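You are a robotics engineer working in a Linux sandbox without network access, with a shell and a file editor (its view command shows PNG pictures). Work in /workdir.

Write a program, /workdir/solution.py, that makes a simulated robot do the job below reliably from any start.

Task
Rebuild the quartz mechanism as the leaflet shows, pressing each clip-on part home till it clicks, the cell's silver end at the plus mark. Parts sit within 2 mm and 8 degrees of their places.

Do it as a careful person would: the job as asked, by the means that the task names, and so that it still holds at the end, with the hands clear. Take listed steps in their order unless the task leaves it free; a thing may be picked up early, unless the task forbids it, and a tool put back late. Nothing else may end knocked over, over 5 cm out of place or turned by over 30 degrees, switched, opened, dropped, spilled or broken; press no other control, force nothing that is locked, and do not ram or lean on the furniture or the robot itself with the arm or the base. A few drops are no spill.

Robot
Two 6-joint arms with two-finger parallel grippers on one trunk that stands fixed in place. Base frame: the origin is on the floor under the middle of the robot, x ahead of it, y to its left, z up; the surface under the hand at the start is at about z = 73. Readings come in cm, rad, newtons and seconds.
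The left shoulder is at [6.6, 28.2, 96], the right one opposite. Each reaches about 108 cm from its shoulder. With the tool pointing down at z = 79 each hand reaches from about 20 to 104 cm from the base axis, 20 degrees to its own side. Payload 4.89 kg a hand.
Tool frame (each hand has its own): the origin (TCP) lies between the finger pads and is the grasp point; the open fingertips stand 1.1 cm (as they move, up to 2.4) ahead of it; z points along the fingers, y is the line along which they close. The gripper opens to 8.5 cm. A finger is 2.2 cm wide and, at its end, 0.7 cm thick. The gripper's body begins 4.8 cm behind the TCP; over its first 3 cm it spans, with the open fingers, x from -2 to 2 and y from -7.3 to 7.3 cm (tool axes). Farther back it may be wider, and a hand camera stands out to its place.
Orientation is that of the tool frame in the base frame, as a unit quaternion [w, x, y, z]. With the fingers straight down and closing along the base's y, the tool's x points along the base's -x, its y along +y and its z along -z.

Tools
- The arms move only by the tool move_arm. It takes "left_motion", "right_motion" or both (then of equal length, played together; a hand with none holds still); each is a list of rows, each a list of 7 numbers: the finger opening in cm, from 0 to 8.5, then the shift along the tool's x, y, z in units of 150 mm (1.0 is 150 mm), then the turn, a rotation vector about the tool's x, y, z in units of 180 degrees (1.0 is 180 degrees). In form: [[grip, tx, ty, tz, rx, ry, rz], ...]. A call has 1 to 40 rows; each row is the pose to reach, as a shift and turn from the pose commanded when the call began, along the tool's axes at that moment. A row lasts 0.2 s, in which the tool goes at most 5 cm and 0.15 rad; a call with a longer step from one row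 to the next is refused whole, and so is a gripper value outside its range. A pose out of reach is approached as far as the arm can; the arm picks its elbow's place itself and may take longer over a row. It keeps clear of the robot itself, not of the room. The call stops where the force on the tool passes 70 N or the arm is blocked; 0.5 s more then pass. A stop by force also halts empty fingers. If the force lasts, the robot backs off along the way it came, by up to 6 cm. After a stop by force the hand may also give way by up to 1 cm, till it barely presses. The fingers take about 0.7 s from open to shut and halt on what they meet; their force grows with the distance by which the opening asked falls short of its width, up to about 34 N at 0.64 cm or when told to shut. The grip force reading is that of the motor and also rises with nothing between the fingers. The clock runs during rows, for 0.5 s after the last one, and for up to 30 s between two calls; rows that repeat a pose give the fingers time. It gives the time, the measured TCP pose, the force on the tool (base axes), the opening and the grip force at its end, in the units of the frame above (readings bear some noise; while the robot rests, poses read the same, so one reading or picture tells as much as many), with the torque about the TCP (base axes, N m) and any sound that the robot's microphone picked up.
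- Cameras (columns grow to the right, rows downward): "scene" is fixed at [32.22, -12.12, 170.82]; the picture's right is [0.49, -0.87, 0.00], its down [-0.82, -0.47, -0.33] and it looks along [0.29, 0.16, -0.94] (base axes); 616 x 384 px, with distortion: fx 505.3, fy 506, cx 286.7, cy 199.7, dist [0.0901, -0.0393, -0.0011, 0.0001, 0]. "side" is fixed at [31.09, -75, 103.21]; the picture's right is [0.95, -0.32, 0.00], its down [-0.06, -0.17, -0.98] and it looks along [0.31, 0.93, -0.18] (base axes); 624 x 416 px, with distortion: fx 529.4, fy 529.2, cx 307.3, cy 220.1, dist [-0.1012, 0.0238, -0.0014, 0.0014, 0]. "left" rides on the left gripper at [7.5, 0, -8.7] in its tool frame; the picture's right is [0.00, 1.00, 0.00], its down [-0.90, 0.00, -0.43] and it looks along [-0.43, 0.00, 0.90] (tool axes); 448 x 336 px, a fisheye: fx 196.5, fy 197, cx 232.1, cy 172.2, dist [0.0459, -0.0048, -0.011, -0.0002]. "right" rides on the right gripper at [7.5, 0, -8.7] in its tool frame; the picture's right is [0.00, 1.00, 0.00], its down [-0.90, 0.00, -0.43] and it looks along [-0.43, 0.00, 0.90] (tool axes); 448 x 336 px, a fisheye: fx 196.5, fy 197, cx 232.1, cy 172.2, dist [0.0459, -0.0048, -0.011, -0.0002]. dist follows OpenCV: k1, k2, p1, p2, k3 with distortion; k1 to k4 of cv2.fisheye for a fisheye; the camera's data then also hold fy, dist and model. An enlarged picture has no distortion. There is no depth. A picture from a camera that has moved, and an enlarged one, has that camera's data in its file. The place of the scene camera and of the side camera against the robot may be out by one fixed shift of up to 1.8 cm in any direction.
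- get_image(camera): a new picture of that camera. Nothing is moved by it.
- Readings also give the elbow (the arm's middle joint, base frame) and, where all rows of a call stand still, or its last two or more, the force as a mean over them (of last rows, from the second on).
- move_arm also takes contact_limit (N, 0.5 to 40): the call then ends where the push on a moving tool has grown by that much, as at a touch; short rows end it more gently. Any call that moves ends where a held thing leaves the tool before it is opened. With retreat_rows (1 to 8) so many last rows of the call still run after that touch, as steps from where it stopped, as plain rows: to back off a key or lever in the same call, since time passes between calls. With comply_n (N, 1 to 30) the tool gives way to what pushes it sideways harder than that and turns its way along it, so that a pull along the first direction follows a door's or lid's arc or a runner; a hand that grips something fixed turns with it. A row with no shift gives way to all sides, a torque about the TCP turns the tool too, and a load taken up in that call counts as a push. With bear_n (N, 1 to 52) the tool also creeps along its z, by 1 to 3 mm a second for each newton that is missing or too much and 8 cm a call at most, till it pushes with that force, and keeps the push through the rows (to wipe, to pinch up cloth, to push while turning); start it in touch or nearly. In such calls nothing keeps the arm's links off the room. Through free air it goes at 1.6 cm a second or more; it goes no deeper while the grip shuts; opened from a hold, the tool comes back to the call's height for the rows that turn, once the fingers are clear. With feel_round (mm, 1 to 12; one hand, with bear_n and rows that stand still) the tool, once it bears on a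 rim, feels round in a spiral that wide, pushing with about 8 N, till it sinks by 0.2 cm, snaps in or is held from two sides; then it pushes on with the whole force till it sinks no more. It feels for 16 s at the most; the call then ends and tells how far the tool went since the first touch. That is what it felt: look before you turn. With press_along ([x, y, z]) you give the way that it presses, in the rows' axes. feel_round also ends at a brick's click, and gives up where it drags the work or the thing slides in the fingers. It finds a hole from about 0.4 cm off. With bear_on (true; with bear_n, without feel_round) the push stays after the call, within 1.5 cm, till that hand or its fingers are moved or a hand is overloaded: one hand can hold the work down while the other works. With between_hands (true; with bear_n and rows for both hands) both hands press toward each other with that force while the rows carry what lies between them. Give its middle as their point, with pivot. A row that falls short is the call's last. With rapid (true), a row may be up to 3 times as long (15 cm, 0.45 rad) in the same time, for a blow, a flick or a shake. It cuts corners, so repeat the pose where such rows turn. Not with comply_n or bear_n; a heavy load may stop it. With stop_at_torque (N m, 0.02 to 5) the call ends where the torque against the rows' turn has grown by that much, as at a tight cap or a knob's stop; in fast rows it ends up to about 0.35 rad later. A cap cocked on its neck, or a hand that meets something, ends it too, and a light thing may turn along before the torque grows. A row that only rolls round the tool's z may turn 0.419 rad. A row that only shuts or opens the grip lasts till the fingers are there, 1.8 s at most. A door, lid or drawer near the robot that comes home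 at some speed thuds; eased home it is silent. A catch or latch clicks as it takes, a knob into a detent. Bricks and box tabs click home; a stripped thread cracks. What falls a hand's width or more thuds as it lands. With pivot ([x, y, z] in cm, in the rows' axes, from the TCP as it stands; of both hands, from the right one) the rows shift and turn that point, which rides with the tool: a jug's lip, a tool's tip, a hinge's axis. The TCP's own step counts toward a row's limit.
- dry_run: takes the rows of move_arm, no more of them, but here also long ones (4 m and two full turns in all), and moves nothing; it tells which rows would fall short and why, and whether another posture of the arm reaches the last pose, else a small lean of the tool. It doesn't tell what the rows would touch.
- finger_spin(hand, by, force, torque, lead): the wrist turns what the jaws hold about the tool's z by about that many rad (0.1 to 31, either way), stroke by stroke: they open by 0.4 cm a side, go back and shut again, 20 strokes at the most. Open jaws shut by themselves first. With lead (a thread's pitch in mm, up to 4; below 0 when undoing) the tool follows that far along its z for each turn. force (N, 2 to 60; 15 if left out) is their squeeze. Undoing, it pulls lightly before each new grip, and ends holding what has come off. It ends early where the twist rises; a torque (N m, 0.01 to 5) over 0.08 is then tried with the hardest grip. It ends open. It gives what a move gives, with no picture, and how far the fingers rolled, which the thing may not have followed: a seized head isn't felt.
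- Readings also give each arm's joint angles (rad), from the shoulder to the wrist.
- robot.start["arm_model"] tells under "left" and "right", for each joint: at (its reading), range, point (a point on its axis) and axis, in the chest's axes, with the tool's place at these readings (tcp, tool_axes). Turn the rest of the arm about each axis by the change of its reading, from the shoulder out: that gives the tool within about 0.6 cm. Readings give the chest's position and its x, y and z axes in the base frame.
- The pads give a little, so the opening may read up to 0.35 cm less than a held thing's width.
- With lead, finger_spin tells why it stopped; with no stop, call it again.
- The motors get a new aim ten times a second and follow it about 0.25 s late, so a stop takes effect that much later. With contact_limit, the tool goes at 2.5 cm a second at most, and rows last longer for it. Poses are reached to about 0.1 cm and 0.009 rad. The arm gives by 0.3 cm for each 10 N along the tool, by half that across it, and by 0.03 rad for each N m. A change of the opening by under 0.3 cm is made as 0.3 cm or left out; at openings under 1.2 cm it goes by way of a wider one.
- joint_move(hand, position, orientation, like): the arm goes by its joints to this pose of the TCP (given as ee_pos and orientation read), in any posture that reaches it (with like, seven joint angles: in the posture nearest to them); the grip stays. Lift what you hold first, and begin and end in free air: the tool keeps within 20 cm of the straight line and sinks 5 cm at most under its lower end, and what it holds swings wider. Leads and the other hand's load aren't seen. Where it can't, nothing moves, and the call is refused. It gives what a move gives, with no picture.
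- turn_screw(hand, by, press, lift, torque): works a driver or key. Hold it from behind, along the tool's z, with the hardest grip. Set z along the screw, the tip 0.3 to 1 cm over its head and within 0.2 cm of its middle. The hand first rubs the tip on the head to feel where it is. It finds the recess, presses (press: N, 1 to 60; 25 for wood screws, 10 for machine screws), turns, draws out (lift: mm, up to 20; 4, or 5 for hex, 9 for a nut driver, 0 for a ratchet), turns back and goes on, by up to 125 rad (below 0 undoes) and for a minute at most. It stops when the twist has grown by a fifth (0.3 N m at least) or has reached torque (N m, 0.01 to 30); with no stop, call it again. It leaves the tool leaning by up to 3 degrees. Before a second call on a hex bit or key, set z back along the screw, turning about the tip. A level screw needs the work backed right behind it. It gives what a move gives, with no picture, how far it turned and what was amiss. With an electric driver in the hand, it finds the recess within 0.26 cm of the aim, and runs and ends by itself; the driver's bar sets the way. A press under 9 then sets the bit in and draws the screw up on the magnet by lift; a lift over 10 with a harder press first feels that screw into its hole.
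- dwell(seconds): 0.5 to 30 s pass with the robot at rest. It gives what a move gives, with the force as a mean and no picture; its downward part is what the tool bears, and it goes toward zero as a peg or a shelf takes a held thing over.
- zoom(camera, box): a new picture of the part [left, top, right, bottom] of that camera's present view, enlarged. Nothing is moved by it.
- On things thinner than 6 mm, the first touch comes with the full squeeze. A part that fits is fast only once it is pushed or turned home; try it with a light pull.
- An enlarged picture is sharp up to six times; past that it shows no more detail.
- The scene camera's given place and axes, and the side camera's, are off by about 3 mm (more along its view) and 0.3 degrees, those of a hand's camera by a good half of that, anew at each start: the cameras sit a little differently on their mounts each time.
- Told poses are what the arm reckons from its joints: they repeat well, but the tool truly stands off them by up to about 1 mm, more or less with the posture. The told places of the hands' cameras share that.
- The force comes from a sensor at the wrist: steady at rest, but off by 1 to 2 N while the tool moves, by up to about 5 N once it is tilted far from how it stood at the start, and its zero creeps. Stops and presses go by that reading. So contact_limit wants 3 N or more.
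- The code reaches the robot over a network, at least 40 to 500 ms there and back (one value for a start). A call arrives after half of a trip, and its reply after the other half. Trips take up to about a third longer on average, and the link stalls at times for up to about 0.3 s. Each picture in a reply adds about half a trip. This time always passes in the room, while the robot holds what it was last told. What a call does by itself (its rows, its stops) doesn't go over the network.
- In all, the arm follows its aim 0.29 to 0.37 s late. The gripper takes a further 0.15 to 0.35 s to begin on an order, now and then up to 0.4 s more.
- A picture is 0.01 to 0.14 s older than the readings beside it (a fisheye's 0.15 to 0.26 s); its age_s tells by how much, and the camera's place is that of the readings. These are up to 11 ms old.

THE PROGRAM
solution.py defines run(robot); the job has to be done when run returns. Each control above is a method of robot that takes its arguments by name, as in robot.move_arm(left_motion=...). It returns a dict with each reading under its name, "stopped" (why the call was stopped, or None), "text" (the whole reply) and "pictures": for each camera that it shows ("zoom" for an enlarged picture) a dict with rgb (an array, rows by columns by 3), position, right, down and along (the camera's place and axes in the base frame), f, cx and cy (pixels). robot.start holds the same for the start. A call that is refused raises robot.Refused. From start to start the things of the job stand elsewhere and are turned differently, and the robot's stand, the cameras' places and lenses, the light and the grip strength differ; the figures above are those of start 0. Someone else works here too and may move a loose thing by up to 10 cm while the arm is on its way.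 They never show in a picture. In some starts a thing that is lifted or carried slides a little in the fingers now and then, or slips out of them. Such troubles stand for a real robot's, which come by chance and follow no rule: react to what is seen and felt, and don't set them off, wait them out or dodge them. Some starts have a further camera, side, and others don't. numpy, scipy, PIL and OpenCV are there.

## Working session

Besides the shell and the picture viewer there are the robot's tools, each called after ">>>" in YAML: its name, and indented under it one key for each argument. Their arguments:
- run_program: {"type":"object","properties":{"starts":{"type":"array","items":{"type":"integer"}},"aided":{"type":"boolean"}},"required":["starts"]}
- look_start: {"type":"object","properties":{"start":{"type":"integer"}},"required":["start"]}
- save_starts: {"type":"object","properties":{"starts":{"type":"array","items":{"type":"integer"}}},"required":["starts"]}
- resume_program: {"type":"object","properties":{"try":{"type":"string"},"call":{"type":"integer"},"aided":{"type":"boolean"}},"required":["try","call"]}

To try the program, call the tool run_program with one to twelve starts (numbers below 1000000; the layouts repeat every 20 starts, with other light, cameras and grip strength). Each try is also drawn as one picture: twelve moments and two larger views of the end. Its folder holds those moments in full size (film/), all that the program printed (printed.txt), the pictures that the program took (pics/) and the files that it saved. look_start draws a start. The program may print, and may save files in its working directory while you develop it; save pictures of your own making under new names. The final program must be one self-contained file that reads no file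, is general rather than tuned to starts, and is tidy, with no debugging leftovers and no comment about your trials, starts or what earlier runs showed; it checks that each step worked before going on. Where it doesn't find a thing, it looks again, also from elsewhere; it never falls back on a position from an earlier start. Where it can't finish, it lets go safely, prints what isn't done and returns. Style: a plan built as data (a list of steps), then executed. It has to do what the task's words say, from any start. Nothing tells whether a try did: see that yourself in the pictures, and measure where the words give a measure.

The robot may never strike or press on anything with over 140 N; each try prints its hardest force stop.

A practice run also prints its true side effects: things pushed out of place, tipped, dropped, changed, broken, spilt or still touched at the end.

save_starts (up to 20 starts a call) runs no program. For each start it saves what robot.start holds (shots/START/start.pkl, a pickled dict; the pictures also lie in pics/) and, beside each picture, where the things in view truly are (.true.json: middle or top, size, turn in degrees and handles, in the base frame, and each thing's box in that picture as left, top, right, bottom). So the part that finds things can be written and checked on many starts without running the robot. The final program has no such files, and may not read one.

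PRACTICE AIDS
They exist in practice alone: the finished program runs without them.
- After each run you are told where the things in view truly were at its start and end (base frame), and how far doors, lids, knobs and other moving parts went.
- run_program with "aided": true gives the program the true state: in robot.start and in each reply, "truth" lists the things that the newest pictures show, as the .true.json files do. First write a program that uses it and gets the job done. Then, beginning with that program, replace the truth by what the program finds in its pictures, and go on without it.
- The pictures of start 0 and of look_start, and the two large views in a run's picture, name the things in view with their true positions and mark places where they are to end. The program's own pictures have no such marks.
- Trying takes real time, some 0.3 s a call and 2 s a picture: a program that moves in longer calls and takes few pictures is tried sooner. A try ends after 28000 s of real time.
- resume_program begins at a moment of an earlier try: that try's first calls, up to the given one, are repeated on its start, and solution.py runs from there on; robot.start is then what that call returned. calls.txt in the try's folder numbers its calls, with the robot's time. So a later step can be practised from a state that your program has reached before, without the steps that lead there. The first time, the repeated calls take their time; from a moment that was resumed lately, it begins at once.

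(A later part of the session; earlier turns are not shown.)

```bash
cd /workdir && sed -n 140,192p runs/062_start9/log.txt
```

```text
== line_up bridge plate c58 t129 
   HOME [50.989 12.093 77.479]
 c59 t131 l n1 g0.00  -> [39.02, 28.01, 83.41] gap 7.6 F [1.21, -0.14, -0.07] 
 c60 t133 l n8 g8.20  -> [44.98, 20.08, 83.42] gap 8.25 F [0.59, 0.23, -0.08] 
!!!! line_up (bridge plate): DROPPED
== recover bridge plate c60 t133 
 c61 t135 l n4 g8.20  -> [44.98, 20.08, 84.43] gap 8.25 F [0.4, 0.6, -0.5] 
== take bridge plate c61 t135 rss 325 real 152
 c62 t138 l n11 g8.50  -> [55.05, 5.1, 109.01] gap 8.51 F [0.49, 0.16, -0.29] 
   PLACES pic 63 [[38.3, 27.0], [55.6, -1.7], [42.7, 33.4], [39.3, 19.4]] near [45.9 20.1 82.5]
 c64 t142 l n13 g8.50  -> [38.21, 27.04, 82.85] gap 8.51 F [0.46, 0.55, -0.43] 
 c66 t145 l n12 g8.50  -> [38.21, 27.03, 82.8] gap 8.51 F [0.2, -0.02, 0.12] 
 c68 t149 l n12 g8.50  -> [38.28, 27.05, 82.8] gap 8.51 F [0.03, -0.36, -0.23] 
   LOCATE bridge plate pics [65, 67, 69] around [38.3 27.  74.2] sup 0.84 share 0.99 at [37.75 27.41 73.11] tilt 180 TRUE ([37.8, 27.5, 73.1], 180) 19s
   GRASP bridge plate merit 2.19 w 1.36 op 2.26 usual False grounded True light False at [38.86 24.35 75.68] head -60 pitch 36 roll 0 lay 1.88 0s
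 c70 t172 l n17 g2.26  -> [40.67, 21.28, 80.62] gap 2.28 F [0.5, 0.0, -1.3] 
 c71 t174 l n1 g2.26  -> [40.67, 21.3, 80.62] gap 2.28 F [0.44, 0.25, -0.97] 
 c72 t176 l n11 g2.26 con4.0 -> [39.29, 23.72, 76.77] gap 2.28 F [0.7, 0.6, -1.1] 
 c73 t178 l n3 g2.26  -> [39.28, 23.72, 76.78] gap 2.28 F [0.92, 0.57, -1.23] 
 c74 t179 l n3 g2.26 con4.0 -> [38.84, 24.4, 75.69] gap 2.28 F [0.7, 0.3, -1.3] 
 c75 t181 l n1 g2.26 con3.0 -> [38.83, 24.37, 75.57] gap 2.28 F [0.5, 0.6, -1.0] stopped in row 1 (left hand): the force on the tool changed by as much as was asked
 c76 t182 l n3 g2.26  -> [38.84, 24.37, 75.56] gap 2.28 F [-0.93, 1.58, 7.95] 
 c77 t184 l n2 g0.00  -> [38.88, 24.29, 75.6] gap 1.33 F [-0.16, 1.21, 8.97] 
 c78 t185 l n3 g0.00  -> [38.85, 24.36, 77.78] gap 1.33 F [0.6, 0.0, -1.2] 
   LAY bridge plate cost 1.88  pitch -66 roll -16 tilt 73 drop 0.00
   WORK 0.0 False [40.2 28.9 75.8]
 c79 t192 l n28 g0.00  -> [42.24, 31.55, 80.98] gap 1.33 F [3.1, 3.9, 3.7] 
 c80 t194 l n3 g0.00  -> [42.2, 31.55, 79.55] gap 1.33 F [3.3, 4.02, 3.75] 
 c81 t195 l n2 g0.00 con3.0 -> [42.21, 31.54, 78.75] gap 1.33 F [3.3, 4.1, 5.3] 
 c82 t197 l n2 g2.53  -> [42.21, 31.54, 78.76] gap 2.47 F [3.4, 3.92, 4.18] 
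 c83 t199 l n7 g2.53  -> [46.16, 35.67, 80.55] gap 2.47 F [3.1, 4.8, 3.8] 
   LAY at [40.01 29.03 76.34] head -90
 c84 t205 l n27 g8.50  -> [54.97, 5.07, 108.97] gap 8.47 F [0.2, 0.25, 0.0] 
   PLACES pic 85 [[41.7, 30.6], [40.4, 23.0], [48.0, 35.1], [55.4, -1.6]] near [40.  29.  76.3]
 c86 t209 l n12 g8.50  -> [40.05, 29.0, 88.79] gap 8.47 F [0.61, 0.09, -0.27] 
 c88 t212 l n12 g8.50  -> [40.04, 29.01, 88.81] gap 8.47 F [0.22, 0.58, 0.5] 
 c90 t216 l n12 g8.50  -> [40.0, 29.03, 88.79] gap 8.47 F [0.46, -0.16, -0.02] 
   LOCATE bridge plate pics [87, 89, 91] around [40.  29.  76.3] sup 0.89 share 1.0 at [41.48 31.12 73.2 ] tilt 0 TRUE ([41.5, 31.2, 73.1], 0) 20s
   GRASP bridge plate merit 2.49 w 7.60 op 8.50 usual True grounded True light False at [42.68 30.91 74.48] head -11 pitch -0 roll -0 lay 0.15 0s
 c92 t240 l n16 g8.50  -> [42.71, 30.89, 80.59] gap 8.47 F [0.5, -0.1, 0.3] 
 c93 t241 l n1 g8.50  -> [42.7, 30.92, 80.61] gap 8.47 F [0.18, 0.05, 0.43] 
 c94 t244 l n11 g8.50 con4.0 -> [42.74, 30.91, 75.77] gap 8.47 F [0.2, -0.3, 0.1] 
 c95 t245 l n3 g8.50  -> [42.73, 30.91, 75.77] gap 8.47 F [0.37, -0.33, 0.08] 
 c96 t247 l n3 g8.50 con4.0 -> [42.69, 30.91, 74.53] gap 8.47 F [-0.1, 0.0, 0.7] 
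 c97 t248 l n1 g8.50 con3.0 -> [42.71, 30.92, 74.16] gap 8.47 F [0.3, 0.5, 0.4] 
 c98 t249 l n2 g0.00  -> [42.69, 30.86, 74.48] gap 7.6 F [-0.68, 0.55, 5.03] stops so far: 1, the hardest at 70 N | stopped in row 1 (left hand): the force on the tool passed its limit at 70 N (the readings are from after the stop)
 c99 t250 l n3 g0.00  -> [42.66, 30.9, 76.96] gap 7.6 F [0.3, -0.4, 0.1] stops so far: 1, the hardest at 70 N
== examine bridge plate c99 t250 
   HOME [50.735 12.087 77.885]
 c100 t252 l n2 g0.00  -> [42.69, 30.9, 83.35] gap 7.6 F [0.2, 0.0, 0.2] stops so far: 1, the hardest at 70 N
 c101 t257 l n22 g8.20  -> [38.17, 28.41, 83.41] gap 8.28 F [0.54, 0.27, 0.07] stops so far: 1, the hardest at 70 N
!!!! examine (bridge plate): DROPPED
== recover bridge plate c101 t257 
```

```bash
cd /workdir && grep -n -E "^!!!!|^==|GRASP|LOCATE" runs/062_start11/log.txt | head -70
```

```text
1:== check_cameras cameras c0 t0 
72:== survey bench c4 t6 
95:== locate_housing bench c26 t27 
98:== take bridge plate c28 t54 rss 316 real 72
111:== examine bridge plate c39 t74 
115:!!!! examine (bridge plate): DROPPED
116:== recover bridge plate c41 t79 
118:== take bridge plate c42 t81 rss 316 real 86
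124:   LOCATE bridge plate pics [46, 48, 50] around [55.   4.8 74.2] sup 0.87 share 0.95 at [55.31  3.61 75.47] tilt 17 TRUE ([55.3, 3.6, 75.6], 17) 20s
125:   GRASP bridge plate merit 2.22 w 7.60 op 8.50 usual False grounded True light False at [54.08  3.2  76.76] head -161 pitch -19 roll 2 lay 0.20 1s
133:!!!! take (bridge plate): the fingers missed the bridge plate
134:== recover bridge plate c57 t127 
137:== take bridge plate c59 t132 rss 316 real 148
143:   LOCATE bridge plate pics [63, 65, 67] around [55.   4.1 75.8] sup 0.78 share 0.72 at [55.53  2.72 75.54] tilt 10 TRUE ([55.5, 2.7, 75.6], 10) 19s
144:   GRASP bridge plate None 1s
145:   GRASP push bridge plate 0 [] 4s
146:   GRASP nudge 146 (np.float64(2.04), array([0.1, 2. , 0. ])) 4s
158:   LOCATE bridge plate pics [77, 79, 81] around [55.7  4.6 75.3] sup 0.61 share 0.23 at [58.57  2.78 74.96] tilt 116 TRUE ([55.7, 2.8, 75.8], 31) 20s
162:   LOCATE bridge plate pics [83, 85, 87] around [55.6  3.7 74.2] sup 0.79 share 1.0 at [55.72  2.76 75.76] tilt 30 TRUE ([55.7, 2.8, 75.8], 31) 17s
163:   GRASP bridge plate None 1s
164:   GRASP push bridge plate 4 (0, array([0. , 1.1, 0. ])) 2s
176:   LOCATE bridge plate pics [97, 99, 101] around [55.8  3.8 75.8] sup 0.8 share 1.0 at [55.75  2.73 75.74] tilt 31 TRUE ([55.8, 2.7, 75.8], 31) 20s
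177:   GRASP bridge plate None 1s
178:   GRASP push bridge plate 0 [] 4s
179:   GRASP nudge 384 (np.float64(2.06), array([-0.5,  1.7,  0. ])) 9s
192:   LOCATE bridge plate pics [112, 114, 116] around [55.8  3.1 75.5] sup 0.45 share 0.95 at [55.95  3.   75.62] tilt 32 TRUE ([55.8, 2.8, 75.8], 36) 16s
196:   LOCATE bridge plate pics [118, 120, 122] around [55.7  3.6 74.2] sup 0.73 share 1.0 at [55.85  2.77 75.7 ] tilt 34 TRUE ([55.8, 2.8, 75.8], 36) 17s
197:   GRASP bridge plate None 1s
198:   GRASP push bridge plate 0 [] 3s
199:   GRASP nudge 377 (np.float64(2.2), array([1.8, 0.9, 0. ])) 7s
211:   LOCATE bridge plate pics [132, 134, 136] around [56.2  2.9 75.6] sup 0.79 share 1.0 at [55.89  2.76 75.7 ] tilt 36 TRUE ([55.9, 2.8, 75.8], 36) 18s
212:   GRASP bridge plate None 1s
213:   GRASP push bridge plate 0 [] 2s
214:   GRASP nudge 389 (np.float64(2.2), array([ 1.6, -0.4,  0. ])) 7s
226:   LOCATE bridge plate pics [146, 148, 150] around [56.5  2.6 75.5] sup 0.46 share 0.36 at [57.11  0.33 75.37] tilt 180 TRUE ([55.9, 2.6, 75.8], 37) 22s
230:   LOCATE bridge plate pics [152, 154, 156] around [55.8  3.6 74.2] sup 0.66 share 0.2 at [58.01  1.92 76.32] tilt 116 TRUE ([55.9, 2.6, 75.8], 37) 19s
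234:   LOCATE bridge plate pics [158, 160, 162] around [ 56.7 -11.1  74.2] sup 0.47 share 0.17 at [ 55.5  -14.02  75.27] tilt 80 TRUE ([55.9, 2.6, 75.8], 37) 20s
238:   LOCATE bridge plate pics [164, 166, 168] around [53.9 -3.9 74.2] sup 0.54 share 0.16 at [53.92 -2.08 75.33] tilt 76 TRUE ([55.9, 2.6, 75.8], 37) 21s
242:   LOCATE bridge plate pics [170, 172, 174] around [59.9 10.1 74.2] sup 0.58 share 0.31 at [56.79  6.37 74.32] tilt 180 TRUE ([55.9, 2.6, 75.8], 37) 21s
243:   GRASP bridge plate merit 3.29 w 0.27 op 1.17 usual False grounded False light False at [56.84  6.04 78.77] head 90 pitch 0 roll -26 lay 1.38 2s
248:!!!! take (bridge plate): the fingers met something over the bridge plate
249:== recover bridge plate c178 t643 
251:== put_back bridge plate c179 t645 
252:!!!! GAVE UP bridge plate
253:== clear_hands hands c179 t645 
255:== clear_hands None c180 t649 
```

```bash
cd /workdir && cat src/h_grasping.py
```

```text
# ---------------------------------------------------------------- grasps for a part that lies anyhow

Pinch = namedtuple("Pinch", "frame width patch")
# pose: the hand's. held: the part's pose in it. way: where the hand comes from. usual: the part can
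# be fitted from this grip. grounded: the pads slide on what it lies on. light: they close to its width
# and no farther, since a thin plate jumps out of their corners under a hard squeeze.
Grasp = namedtuple("Grasp", "merit pose held width opening way usual grounded light", defaults=(True, False, False))
Laying = namedtuple("Laying", "cost pose propped")
# Shut fingers go down to this pose or till they touch, bear there with this force and move by the shift.
Push = namedtuple("Push", "merit pose shift force")

# The way in which each slot plate's raised face looks.
FACES = {"circuit card": (0, -1, 0), "silver contact": (1, 0, 0), "gold contact": (-1, 0, 0)}
# The parts that are propped up to be gripped anew, and what in them points up then: slot plates lean
# on the edge of their board, flat plates lie on their blocks.
PROPPED = {**{name: [unit(UP + lean * np.array(face)) for lean in (-0.2, 0.07)] for name, face in FACES.items()},
           "bridge plate": [UP], "hanger plate": [UP]}
THIN = [*SLOTS, "hanger plate"]
CORNER_PITCH, CORNER_FORCE = 0.35, 8.0  # a flat plate is pinched by the corners of the pads, pressed on the table
LEANS = np.array([twist(turn=(0, pitch, 0)) @ twist(turn=(roll, 0, 0))
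                  for pitch in np.radians(range(-66, 43, 6)) for roll in np.radians(range(-42, 43, 6))])


def pinch(axis, *spans, T=np.eye(4)):
    """A block of a part, to be pinched across one of its axes; the patch is where the pads can touch it."""
    middle, k = np.mean(spans, axis=1), "xyz".index(axis)
    patch = lattice(*spans[:k], (middle[k],) * 2, *spans[k + 1:], step=0.06)
    turn = {"x": (0, 0, np.pi / 2), "y": (0, 0, 0), "z": (np.pi / 2, 0, 0)}[axis]
    return Pinch(T @ twist(middle, turn), np.ptp(spans[k]), carry(T, patch))


def across(r, z0, z1):
    return pinch("y", (0, 0), (-r, r), (z0, z1))


def gear_pinches(name):
    r, hub = radius_of(name), SHAPES[name][1]
    return [across(0.28, hub.z0, hub.z1), across(r, 0, 0.135), pinch("z", (-r, r), (-0.2, 0.2), (0, 0.135))]


CONTACT_PINCHES = [pinch("x", (-0.064, 0.064), (-0.6, 0.6), (0.18, 1.8)),
                   pinch("y", (-0.064, 0.064), (-0.6, 0.6), (0.5, 1.4))]

# The first pinch of each part is that of its usual grip.
PINCHES = {
    **{name: gear_pinches(name) for name in PARTS if "gear" in name},
    "stator plate": [pinch(axis, x, y, (0, 0.145)) for axis, x, y in (
        ("x", (-0.48, 0.48), (0, 1.9)), ("x", (-0.48, 1.94), (-1.9, -0.2)), ("y", (0.5, 1.9), (-1.906, -0.148)),
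        ("y", (-0.45, 0.45), (-1.906, 1.94)), ("z", (-0.45, 0.45), (-1.9, 1.9)))],
    "rotor": [across(0.28, 0.5, 1.85), across(0.453, 0, 0.184), pinch("z", (-0.15, 0.15), (-0.15, 0.15), (0, 1.85))],
    "copper coil": [pinch("x", (-0.5, 0.5), (-1.1, 1.1), (0.5, 1.0)),
                    pinch("y", (-0.45, 0.45), (-1.917, 1.917), (0, 0.148)),
                    pinch("z", (-0.3, 0.3), (-1.1, 1.1), (0, 1.248))],
    "circuit card": [pinch("y", (0.8, 1.9), (-0.083, 0.083), (0.2, 1.9)),
                     pinch("y", (-1.9, 0), (-0.083, 0.083), (0.2, 1.9)),
                     pinch("x", (-1.9, 1.9), (-0.083, 0.083), (0.5, 1.3))],
    "bridge plate": [pinch("x", (-3.2, 4.4), (-1.6, -0.8), (0, 0.266)),
                     pinch("y", (-0.6, 0.2), (-1.0, 2.35), (0, 0.266)),
                     pinch("y", (-0.7, 0.5), (-0.68, 0.68), (0, 0.266), T=pose(3.1, -1.3, 0, -0.68)),
                     pinch("z", (-2.8, 1.7), (-0.8, 0.4), (0, 0.266))],
    "silver contact": CONTACT_PINCHES,
    "gold contact": CONTACT_PINCHES,
    "smoky cover": [pinch("y", (-4.5, 4.5), (-2.94, 2.94), (0.2, 2.05))],
    "hanger plate": [pinch("x", (-1.5, 1.5), (-0.4, 1.4), (0, 0.135)), pinch("y", (-0.7, 0.7), (-0.5, 2.5), (0, 0.135)),
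                     pinch("z", (-1.5, 1.5), (-0.5, 2.0), (0, 0.135))],
    "setting wheel": [across(0.75, 0, 1.03), pinch("z", (-0.3, 0.3), (-0.3, 0.3), (0, 1.13))],
    "red cell": [pinch("y", (-2.2, 2.2), (-0.72, 0.72), (0.72, 0.72))],
}


def spins(name):
    """The turns that leave a part as it is."""
    if name == "red cell":
        return [about((0, 0, 0.72), (turn, 0, 0)) for turn in np.radians(range(0, 360, 10))]
    step = 15 if PARTS[name].teeth is not None else 180 if name == "copper coil" else 360
    return [pose(yaw=turn) for turn in np.radians(range(0, 360, step))]


def usual_grips(name):
    """Places for the fingertips, in the part's frame, from which it can be fitted."""
    part = PARTS[name]
    if part.teeth is not None:
        return [part.grip, pose(z=max(SHAPES[name][-1].z1 - 0.6 - part.grip[2, 3], 0)) @ part.grip]
    return [part.grip, part.grip @ pose(yaw=np.pi)] if name in ("red cell", "smoky cover") else [part.grip]


def lowest_tips(points, fingertips, width, opening):
    """How far along their axis the fingertips stand when the hand first comes near one of the points."""
    x, y, z = carry(inv(fingertips), points).T
    y, levels = np.abs(y), []
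    for back, front, near, far, low, _ in hand_blocks(width, opening):
        under = (x > back - 0.06) & (x < front + 0.06) & (y > near + 0.04) & (y < far + 0.08)
        levels.append(np.max(z[under], initial=-9) - low)
    return max(levels) - tip_depth(width)


def usual_ways(name):
    """Ways to come at a part so that it can be fitted: (fingertips in its frame, pinch)."""
    leans = {"stator plate": (0, 10)}.get(name, (0, 10, -10))
    return [(grip @ twist(turn=(0, lean, 0)), PINCHES[name][0])
            for grip, lean in product(usual_grips(name), np.radians(leans))]


def other_ways(name):
    ways = []
    for block, side, lean in product(PINCHES[name], (0, np.pi), np.radians(range(0, 360, 12))):
        T = block.frame @ pose(yaw=side) @ twist(turn=(0, lean, 0))
        x = carry(inv(T), block.patch)[:, 0]
        ways += [(T @ pose(aside), block) for aside in np.arange(x.min() - 0.8, x.max() + 0.9, 0.32)]
    return ways


def grasps(name, T, others, hand, usual):
    """The grasps for a part at this pose among the points of other things."""
    own = surface(ALL_ROUND[name], T, 0.12)
    points, tall = np.vstack([own, others]), others[others[:, 2] > own[:, 2].min() + 0.45]
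    for spin, (grip, block) in product(spins(name), usual_ways(name) if usual else other_ways(name)):
        fingertips = T @ spin @ grip
        if fingertips[2, 2] < 0.66 or fingertips[2, 0] < -0.6 or not hand.reaches(hand_at(fingertips, 0)):
            continue
        x, _, z = carry(inv(grip), block.patch).T
        x, z = x[np.abs(x) < PAD_HALF - 0.03], z[np.abs(x) < PAD_HALF - 0.03]
        for more in (0.9, 0.5) if len(x) else ():
            opening, steep = min(block.width + more, 8.5), abs(fingertips[2, 0])
            lowest = lowest_tips(points, fingertips, block.width, opening)
            wanted = [0] if usual else z.max() - np.array([0.45, 0.8, 1.3])
            for level in set(np.maximum(wanted, lowest + 0.08)):
                grounded = level < lowest + 0.1 and z.max() - level < 0.3
                level, light = lowest if grounded else level, grounded and name in THIN
                bite, gripped = z.max() - level, np.column_stack([x, z])[z > level]
                if light and (more > 0.5 or steep < 0.5
                              or lowest_tips(tall, fingertips, block.width, opening) > lowest - 0.25):
                    continue
                if bite > (0.04 if steep > CORNER_PITCH else 0.42 if name in SLOTS else 0.22):
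                    merit = (2 * min(bite, 0.6) + 0.5 * min(norm(np.ptp(gripped, axis=0)), 1) + 0.6 * more
                             + (min(steep, 0.64) if light else fingertips[2, 2]) + 0.5 * min(level - lowest, 0.3))
                    grip_at = hand_at(grip @ pose(z=level), block.width)
                    yield Grasp(merit, T @ spin @ grip_at, inv(grip_at), block.width, opening, fingertips[:3, 2],
                                usual, grounded, light)


def erecting_grasps(name, T, others, hand):
    """A slot plate that leans steeply stands up on its foot between the pads."""
    part, standing = PARTS[name], plumbed(T, T[:3, 2], T[:3, 3])
    fingertips = standing @ pose(z=-part.grip[2, 3]) @ part.grip
    top = carry(inv(fingertips) @ T, (0, 0, 1.82))
    if name in SLOTS and T[2, 2] > 0.7 and abs(top[0] - carry(inv(fingertips), T[:3, 3])[0]) < 0.25:
        for opening in 2 * abs(top[1]) + np.array([1.0, 0.6]):
            level = max(lowest_tips(others, fingertips, part.width, opening) + 0.1,
                        min(part.grip[2, 3] - 0.03, top[2] - 0.3))
            P = hand_at(fingertips @ pose(z=level), part.width)
            if top[2] - level > 0.25 and hand.reaches(P):
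                yield Grasp(3 + opening - level, P, inv(P) @ standing, part.width, opening, UP)


def laying(name, held, width):
    """The lean and height over its rest at which a hand leaves a part best."""
    corners = np.vstack([list(product((back, front), (-far, far), (low, high)))
                         for back, front, _, far, low, high in hand_blocks(width, width + 1.2)])
    ups = LEANS[:, 2, :3]
    hand_low = (corners @ ups.T).min(axis=0) - 0.1
    part_low = (cloud_of(name, held) @ ups.T).min(axis=0)
    stances = [(up, 4, 0.0, True) for up in PROPPED.get(name, [])]
    if name in SLOTS:
        stances += [(unit(up * (1, 1, 0)), 0.3, 0.7, False) for up in PROPPED[name]]
    else:
        stances.append((UP, 1, 0.5, False))
    if name == "smoky cover":  # on its way from its back to its rim it stands on one end
        stances += [((end, 0, 0), 4, 1.2, False) for end in (-1, 1)]
    found = []
    for up, weight, extra, propped in stances:
        tilt = np.arccos((ups @ held[:3, :3] @ up).clip(-1, 1))
        costs = extra + weight * tilt + (0.5 + propped) * (part_low - hand_low).clip(0) + 0.15 * (1 - ups[:, 2])
        best = costs.argmin()
        found.append(Laying(costs[best], pose(z=-min(hand_low[best], part_low[best])) @ LEANS[best], propped))
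    return min(found, key=lambda way: way.cost)


def times_tried(way, failed):
    """How often a grasp or a push has been tried before; one that was only much like it counts in part."""
    return sum(np.exp(-norm(untwist(inv(old.pose) @ way.pose)) ** 2) for old in failed if type(old) is type(way))


def choose_grasp(name, T, others, leaflet, seat, hand, failed):
    """A grasp from which a part can be fitted, or else the one from which it can best be laid upright."""
    def merit(grasp):
        again = times_tried(grasp, failed)
        if grasp.usual:
            return grasp.merit - 0.6 * again + 2 * hand.reaches(seat @ inv(grasp.held))
        cost, _, propped = laying(name, grasp.held, grasp.width)
        return grasp.merit - 0.6 * again - 2 * cost + 0.6 * propped

    for found in (chain(grasps(name, T, others, hand, True), erecting_grasps(name, T, others, hand)),
                  grasps(name, T, others, hand, False)):
        for grasp in sorted(found, key=merit, reverse=True):
            if clearance(leaflet, grasp.pose, 0, grasp.opening) > 0.5:
                return grasp
    return None


def pushes(name, T, others, hand):
    """Ways for shut fingers to slide a part; those into the open come first.

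    They press on a plate that lies flat, and push anything else by its edge.
    """
    own, found = cloud_of(name, T), []
    middle, low, high = own.mean(axis=0), own[:, 2].min(), own[:, 2].max()
    others, top = others[others[:, 2] > low + 0.12], own[own[:, 2] > low + 3]
    walls = KDTree(np.vstack([others[:, :2], (0, 0)]))
    for angle in np.radians(range(0, 360, 15)):
        frame = pose(*middle[:2], low, angle)
        x, y, _ = carry(inv(frame), own).T
        starts = [(tips(ahead, 0, high - low - 0.1, heading), 4.5) for ahead in (0, 0.5, 0.9)
                  for heading in (90, -90, 0, 180) if name in THIN and high - low < 0.75]
        ends = [(0.72, tips(0, 0, 0, heading)) for heading in (90, -90)]
        ends += [(1.1, tips(0, 0, 0.2, heading, pitch)) for heading, pitch in ((0, 10), (180, -10))]
        starts += [(pose(x[np.abs(y - aside) < 1.82 - half].min() - half - 0.2, aside) @ end, 0)
                   for half, end in ends for aside in (0, -0.5, 0.5)]
        starts = [(frame @ hand_at(start, 0), force) for start, force in starts]
        starts = [(P, force) for P, force in starts if hand.reaches(P) and clearance(top, P, 0, 0) > 0.1]
        for far in (0.9, 1.8, 3.0, 4.5):
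            shifts = np.outer(np.linspace(0, far, 2 + int(far / 0.5)), frame[:3, 0])
            gaps = [walls.query((own + shift)[::3, :2])[0] for shift in shifts]
            if min(gap.min() for gap in gaps[1:]) < min(gaps[0].min(), 0.15) - 0.03:
                break
            for P, force in starts:
                if min(clearance(others, twist(shift) @ P, 0, 0) for shift in shifts) > 0.08:
                    merit = min(gaps[-1].min(), 1.5) + np.minimum(gaps[-1], 2.5).mean() - 0.1 * far
                    found.append(Push(merit, pose(z=-0.3) @ P, shifts[-1] + 0.2 * frame[:3, 0], force))
                    break
    return sorted(found, key=lambda push: -push.merit)


def nudges(name, T, others, hand, lot):
    """Strokes of a corner of the shut fingers that stir a part which is hemmed in. They are drawn by lot."""
    own, found = surface(ALL_ROUND[name], T, 0.12), []
    others = others[others[:, 2] > own[:, 2].min() - 0.3]
    for _ in range(2500):
        touched, (heading, angle) = lot.choice(own), lot.uniform(0, 360, 2)
        pitch, way = lot.choice((-40, -25, 25)), pose(yaw=np.radians(angle))[:3, 0]
        through = tips(*touched, heading, pitch) @ pose(-np.sign(pitch) * PAD_HALF)
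        start, stroke, moved = hand_at(twist(-way) @ through, 0), 0.0, 0.0
        if not hand.reaches(start) or clearance(own, start, 0, 0) < 0.12:
            continue
        while stroke < 3 and moved < 1.2 and clearance(others, twist(stroke * way) @ start, 0, 0) > 0.08:
            moved += 0.2 * (moved > 0 or clearance(own, twist(stroke * way) @ start, 0, 0) <= 0)
            stroke += 0.2
        if moved > 0.3:
            walls = KDTree(np.vstack([others[others[:, 2] > own[:, 2].mean(), :2], (0, 0)]))
            gaps = [walls.query((own + far * way)[::3, :2])[0] for far in np.arange(0, moved, 0.2)]
            blocked = 0.2 * sum(gap.min() < min(gaps[0].min(), 0.1) - 0.03 for gap in gaps)
            merit = moved - blocked + np.minimum(gaps[-1], 1).mean()
            found.append(Push(merit, start, (stroke - 0.2 - max(blocked - 0.4, 0)) * way, 0))
    return sorted(found, key=lambda push: -push.merit)
```

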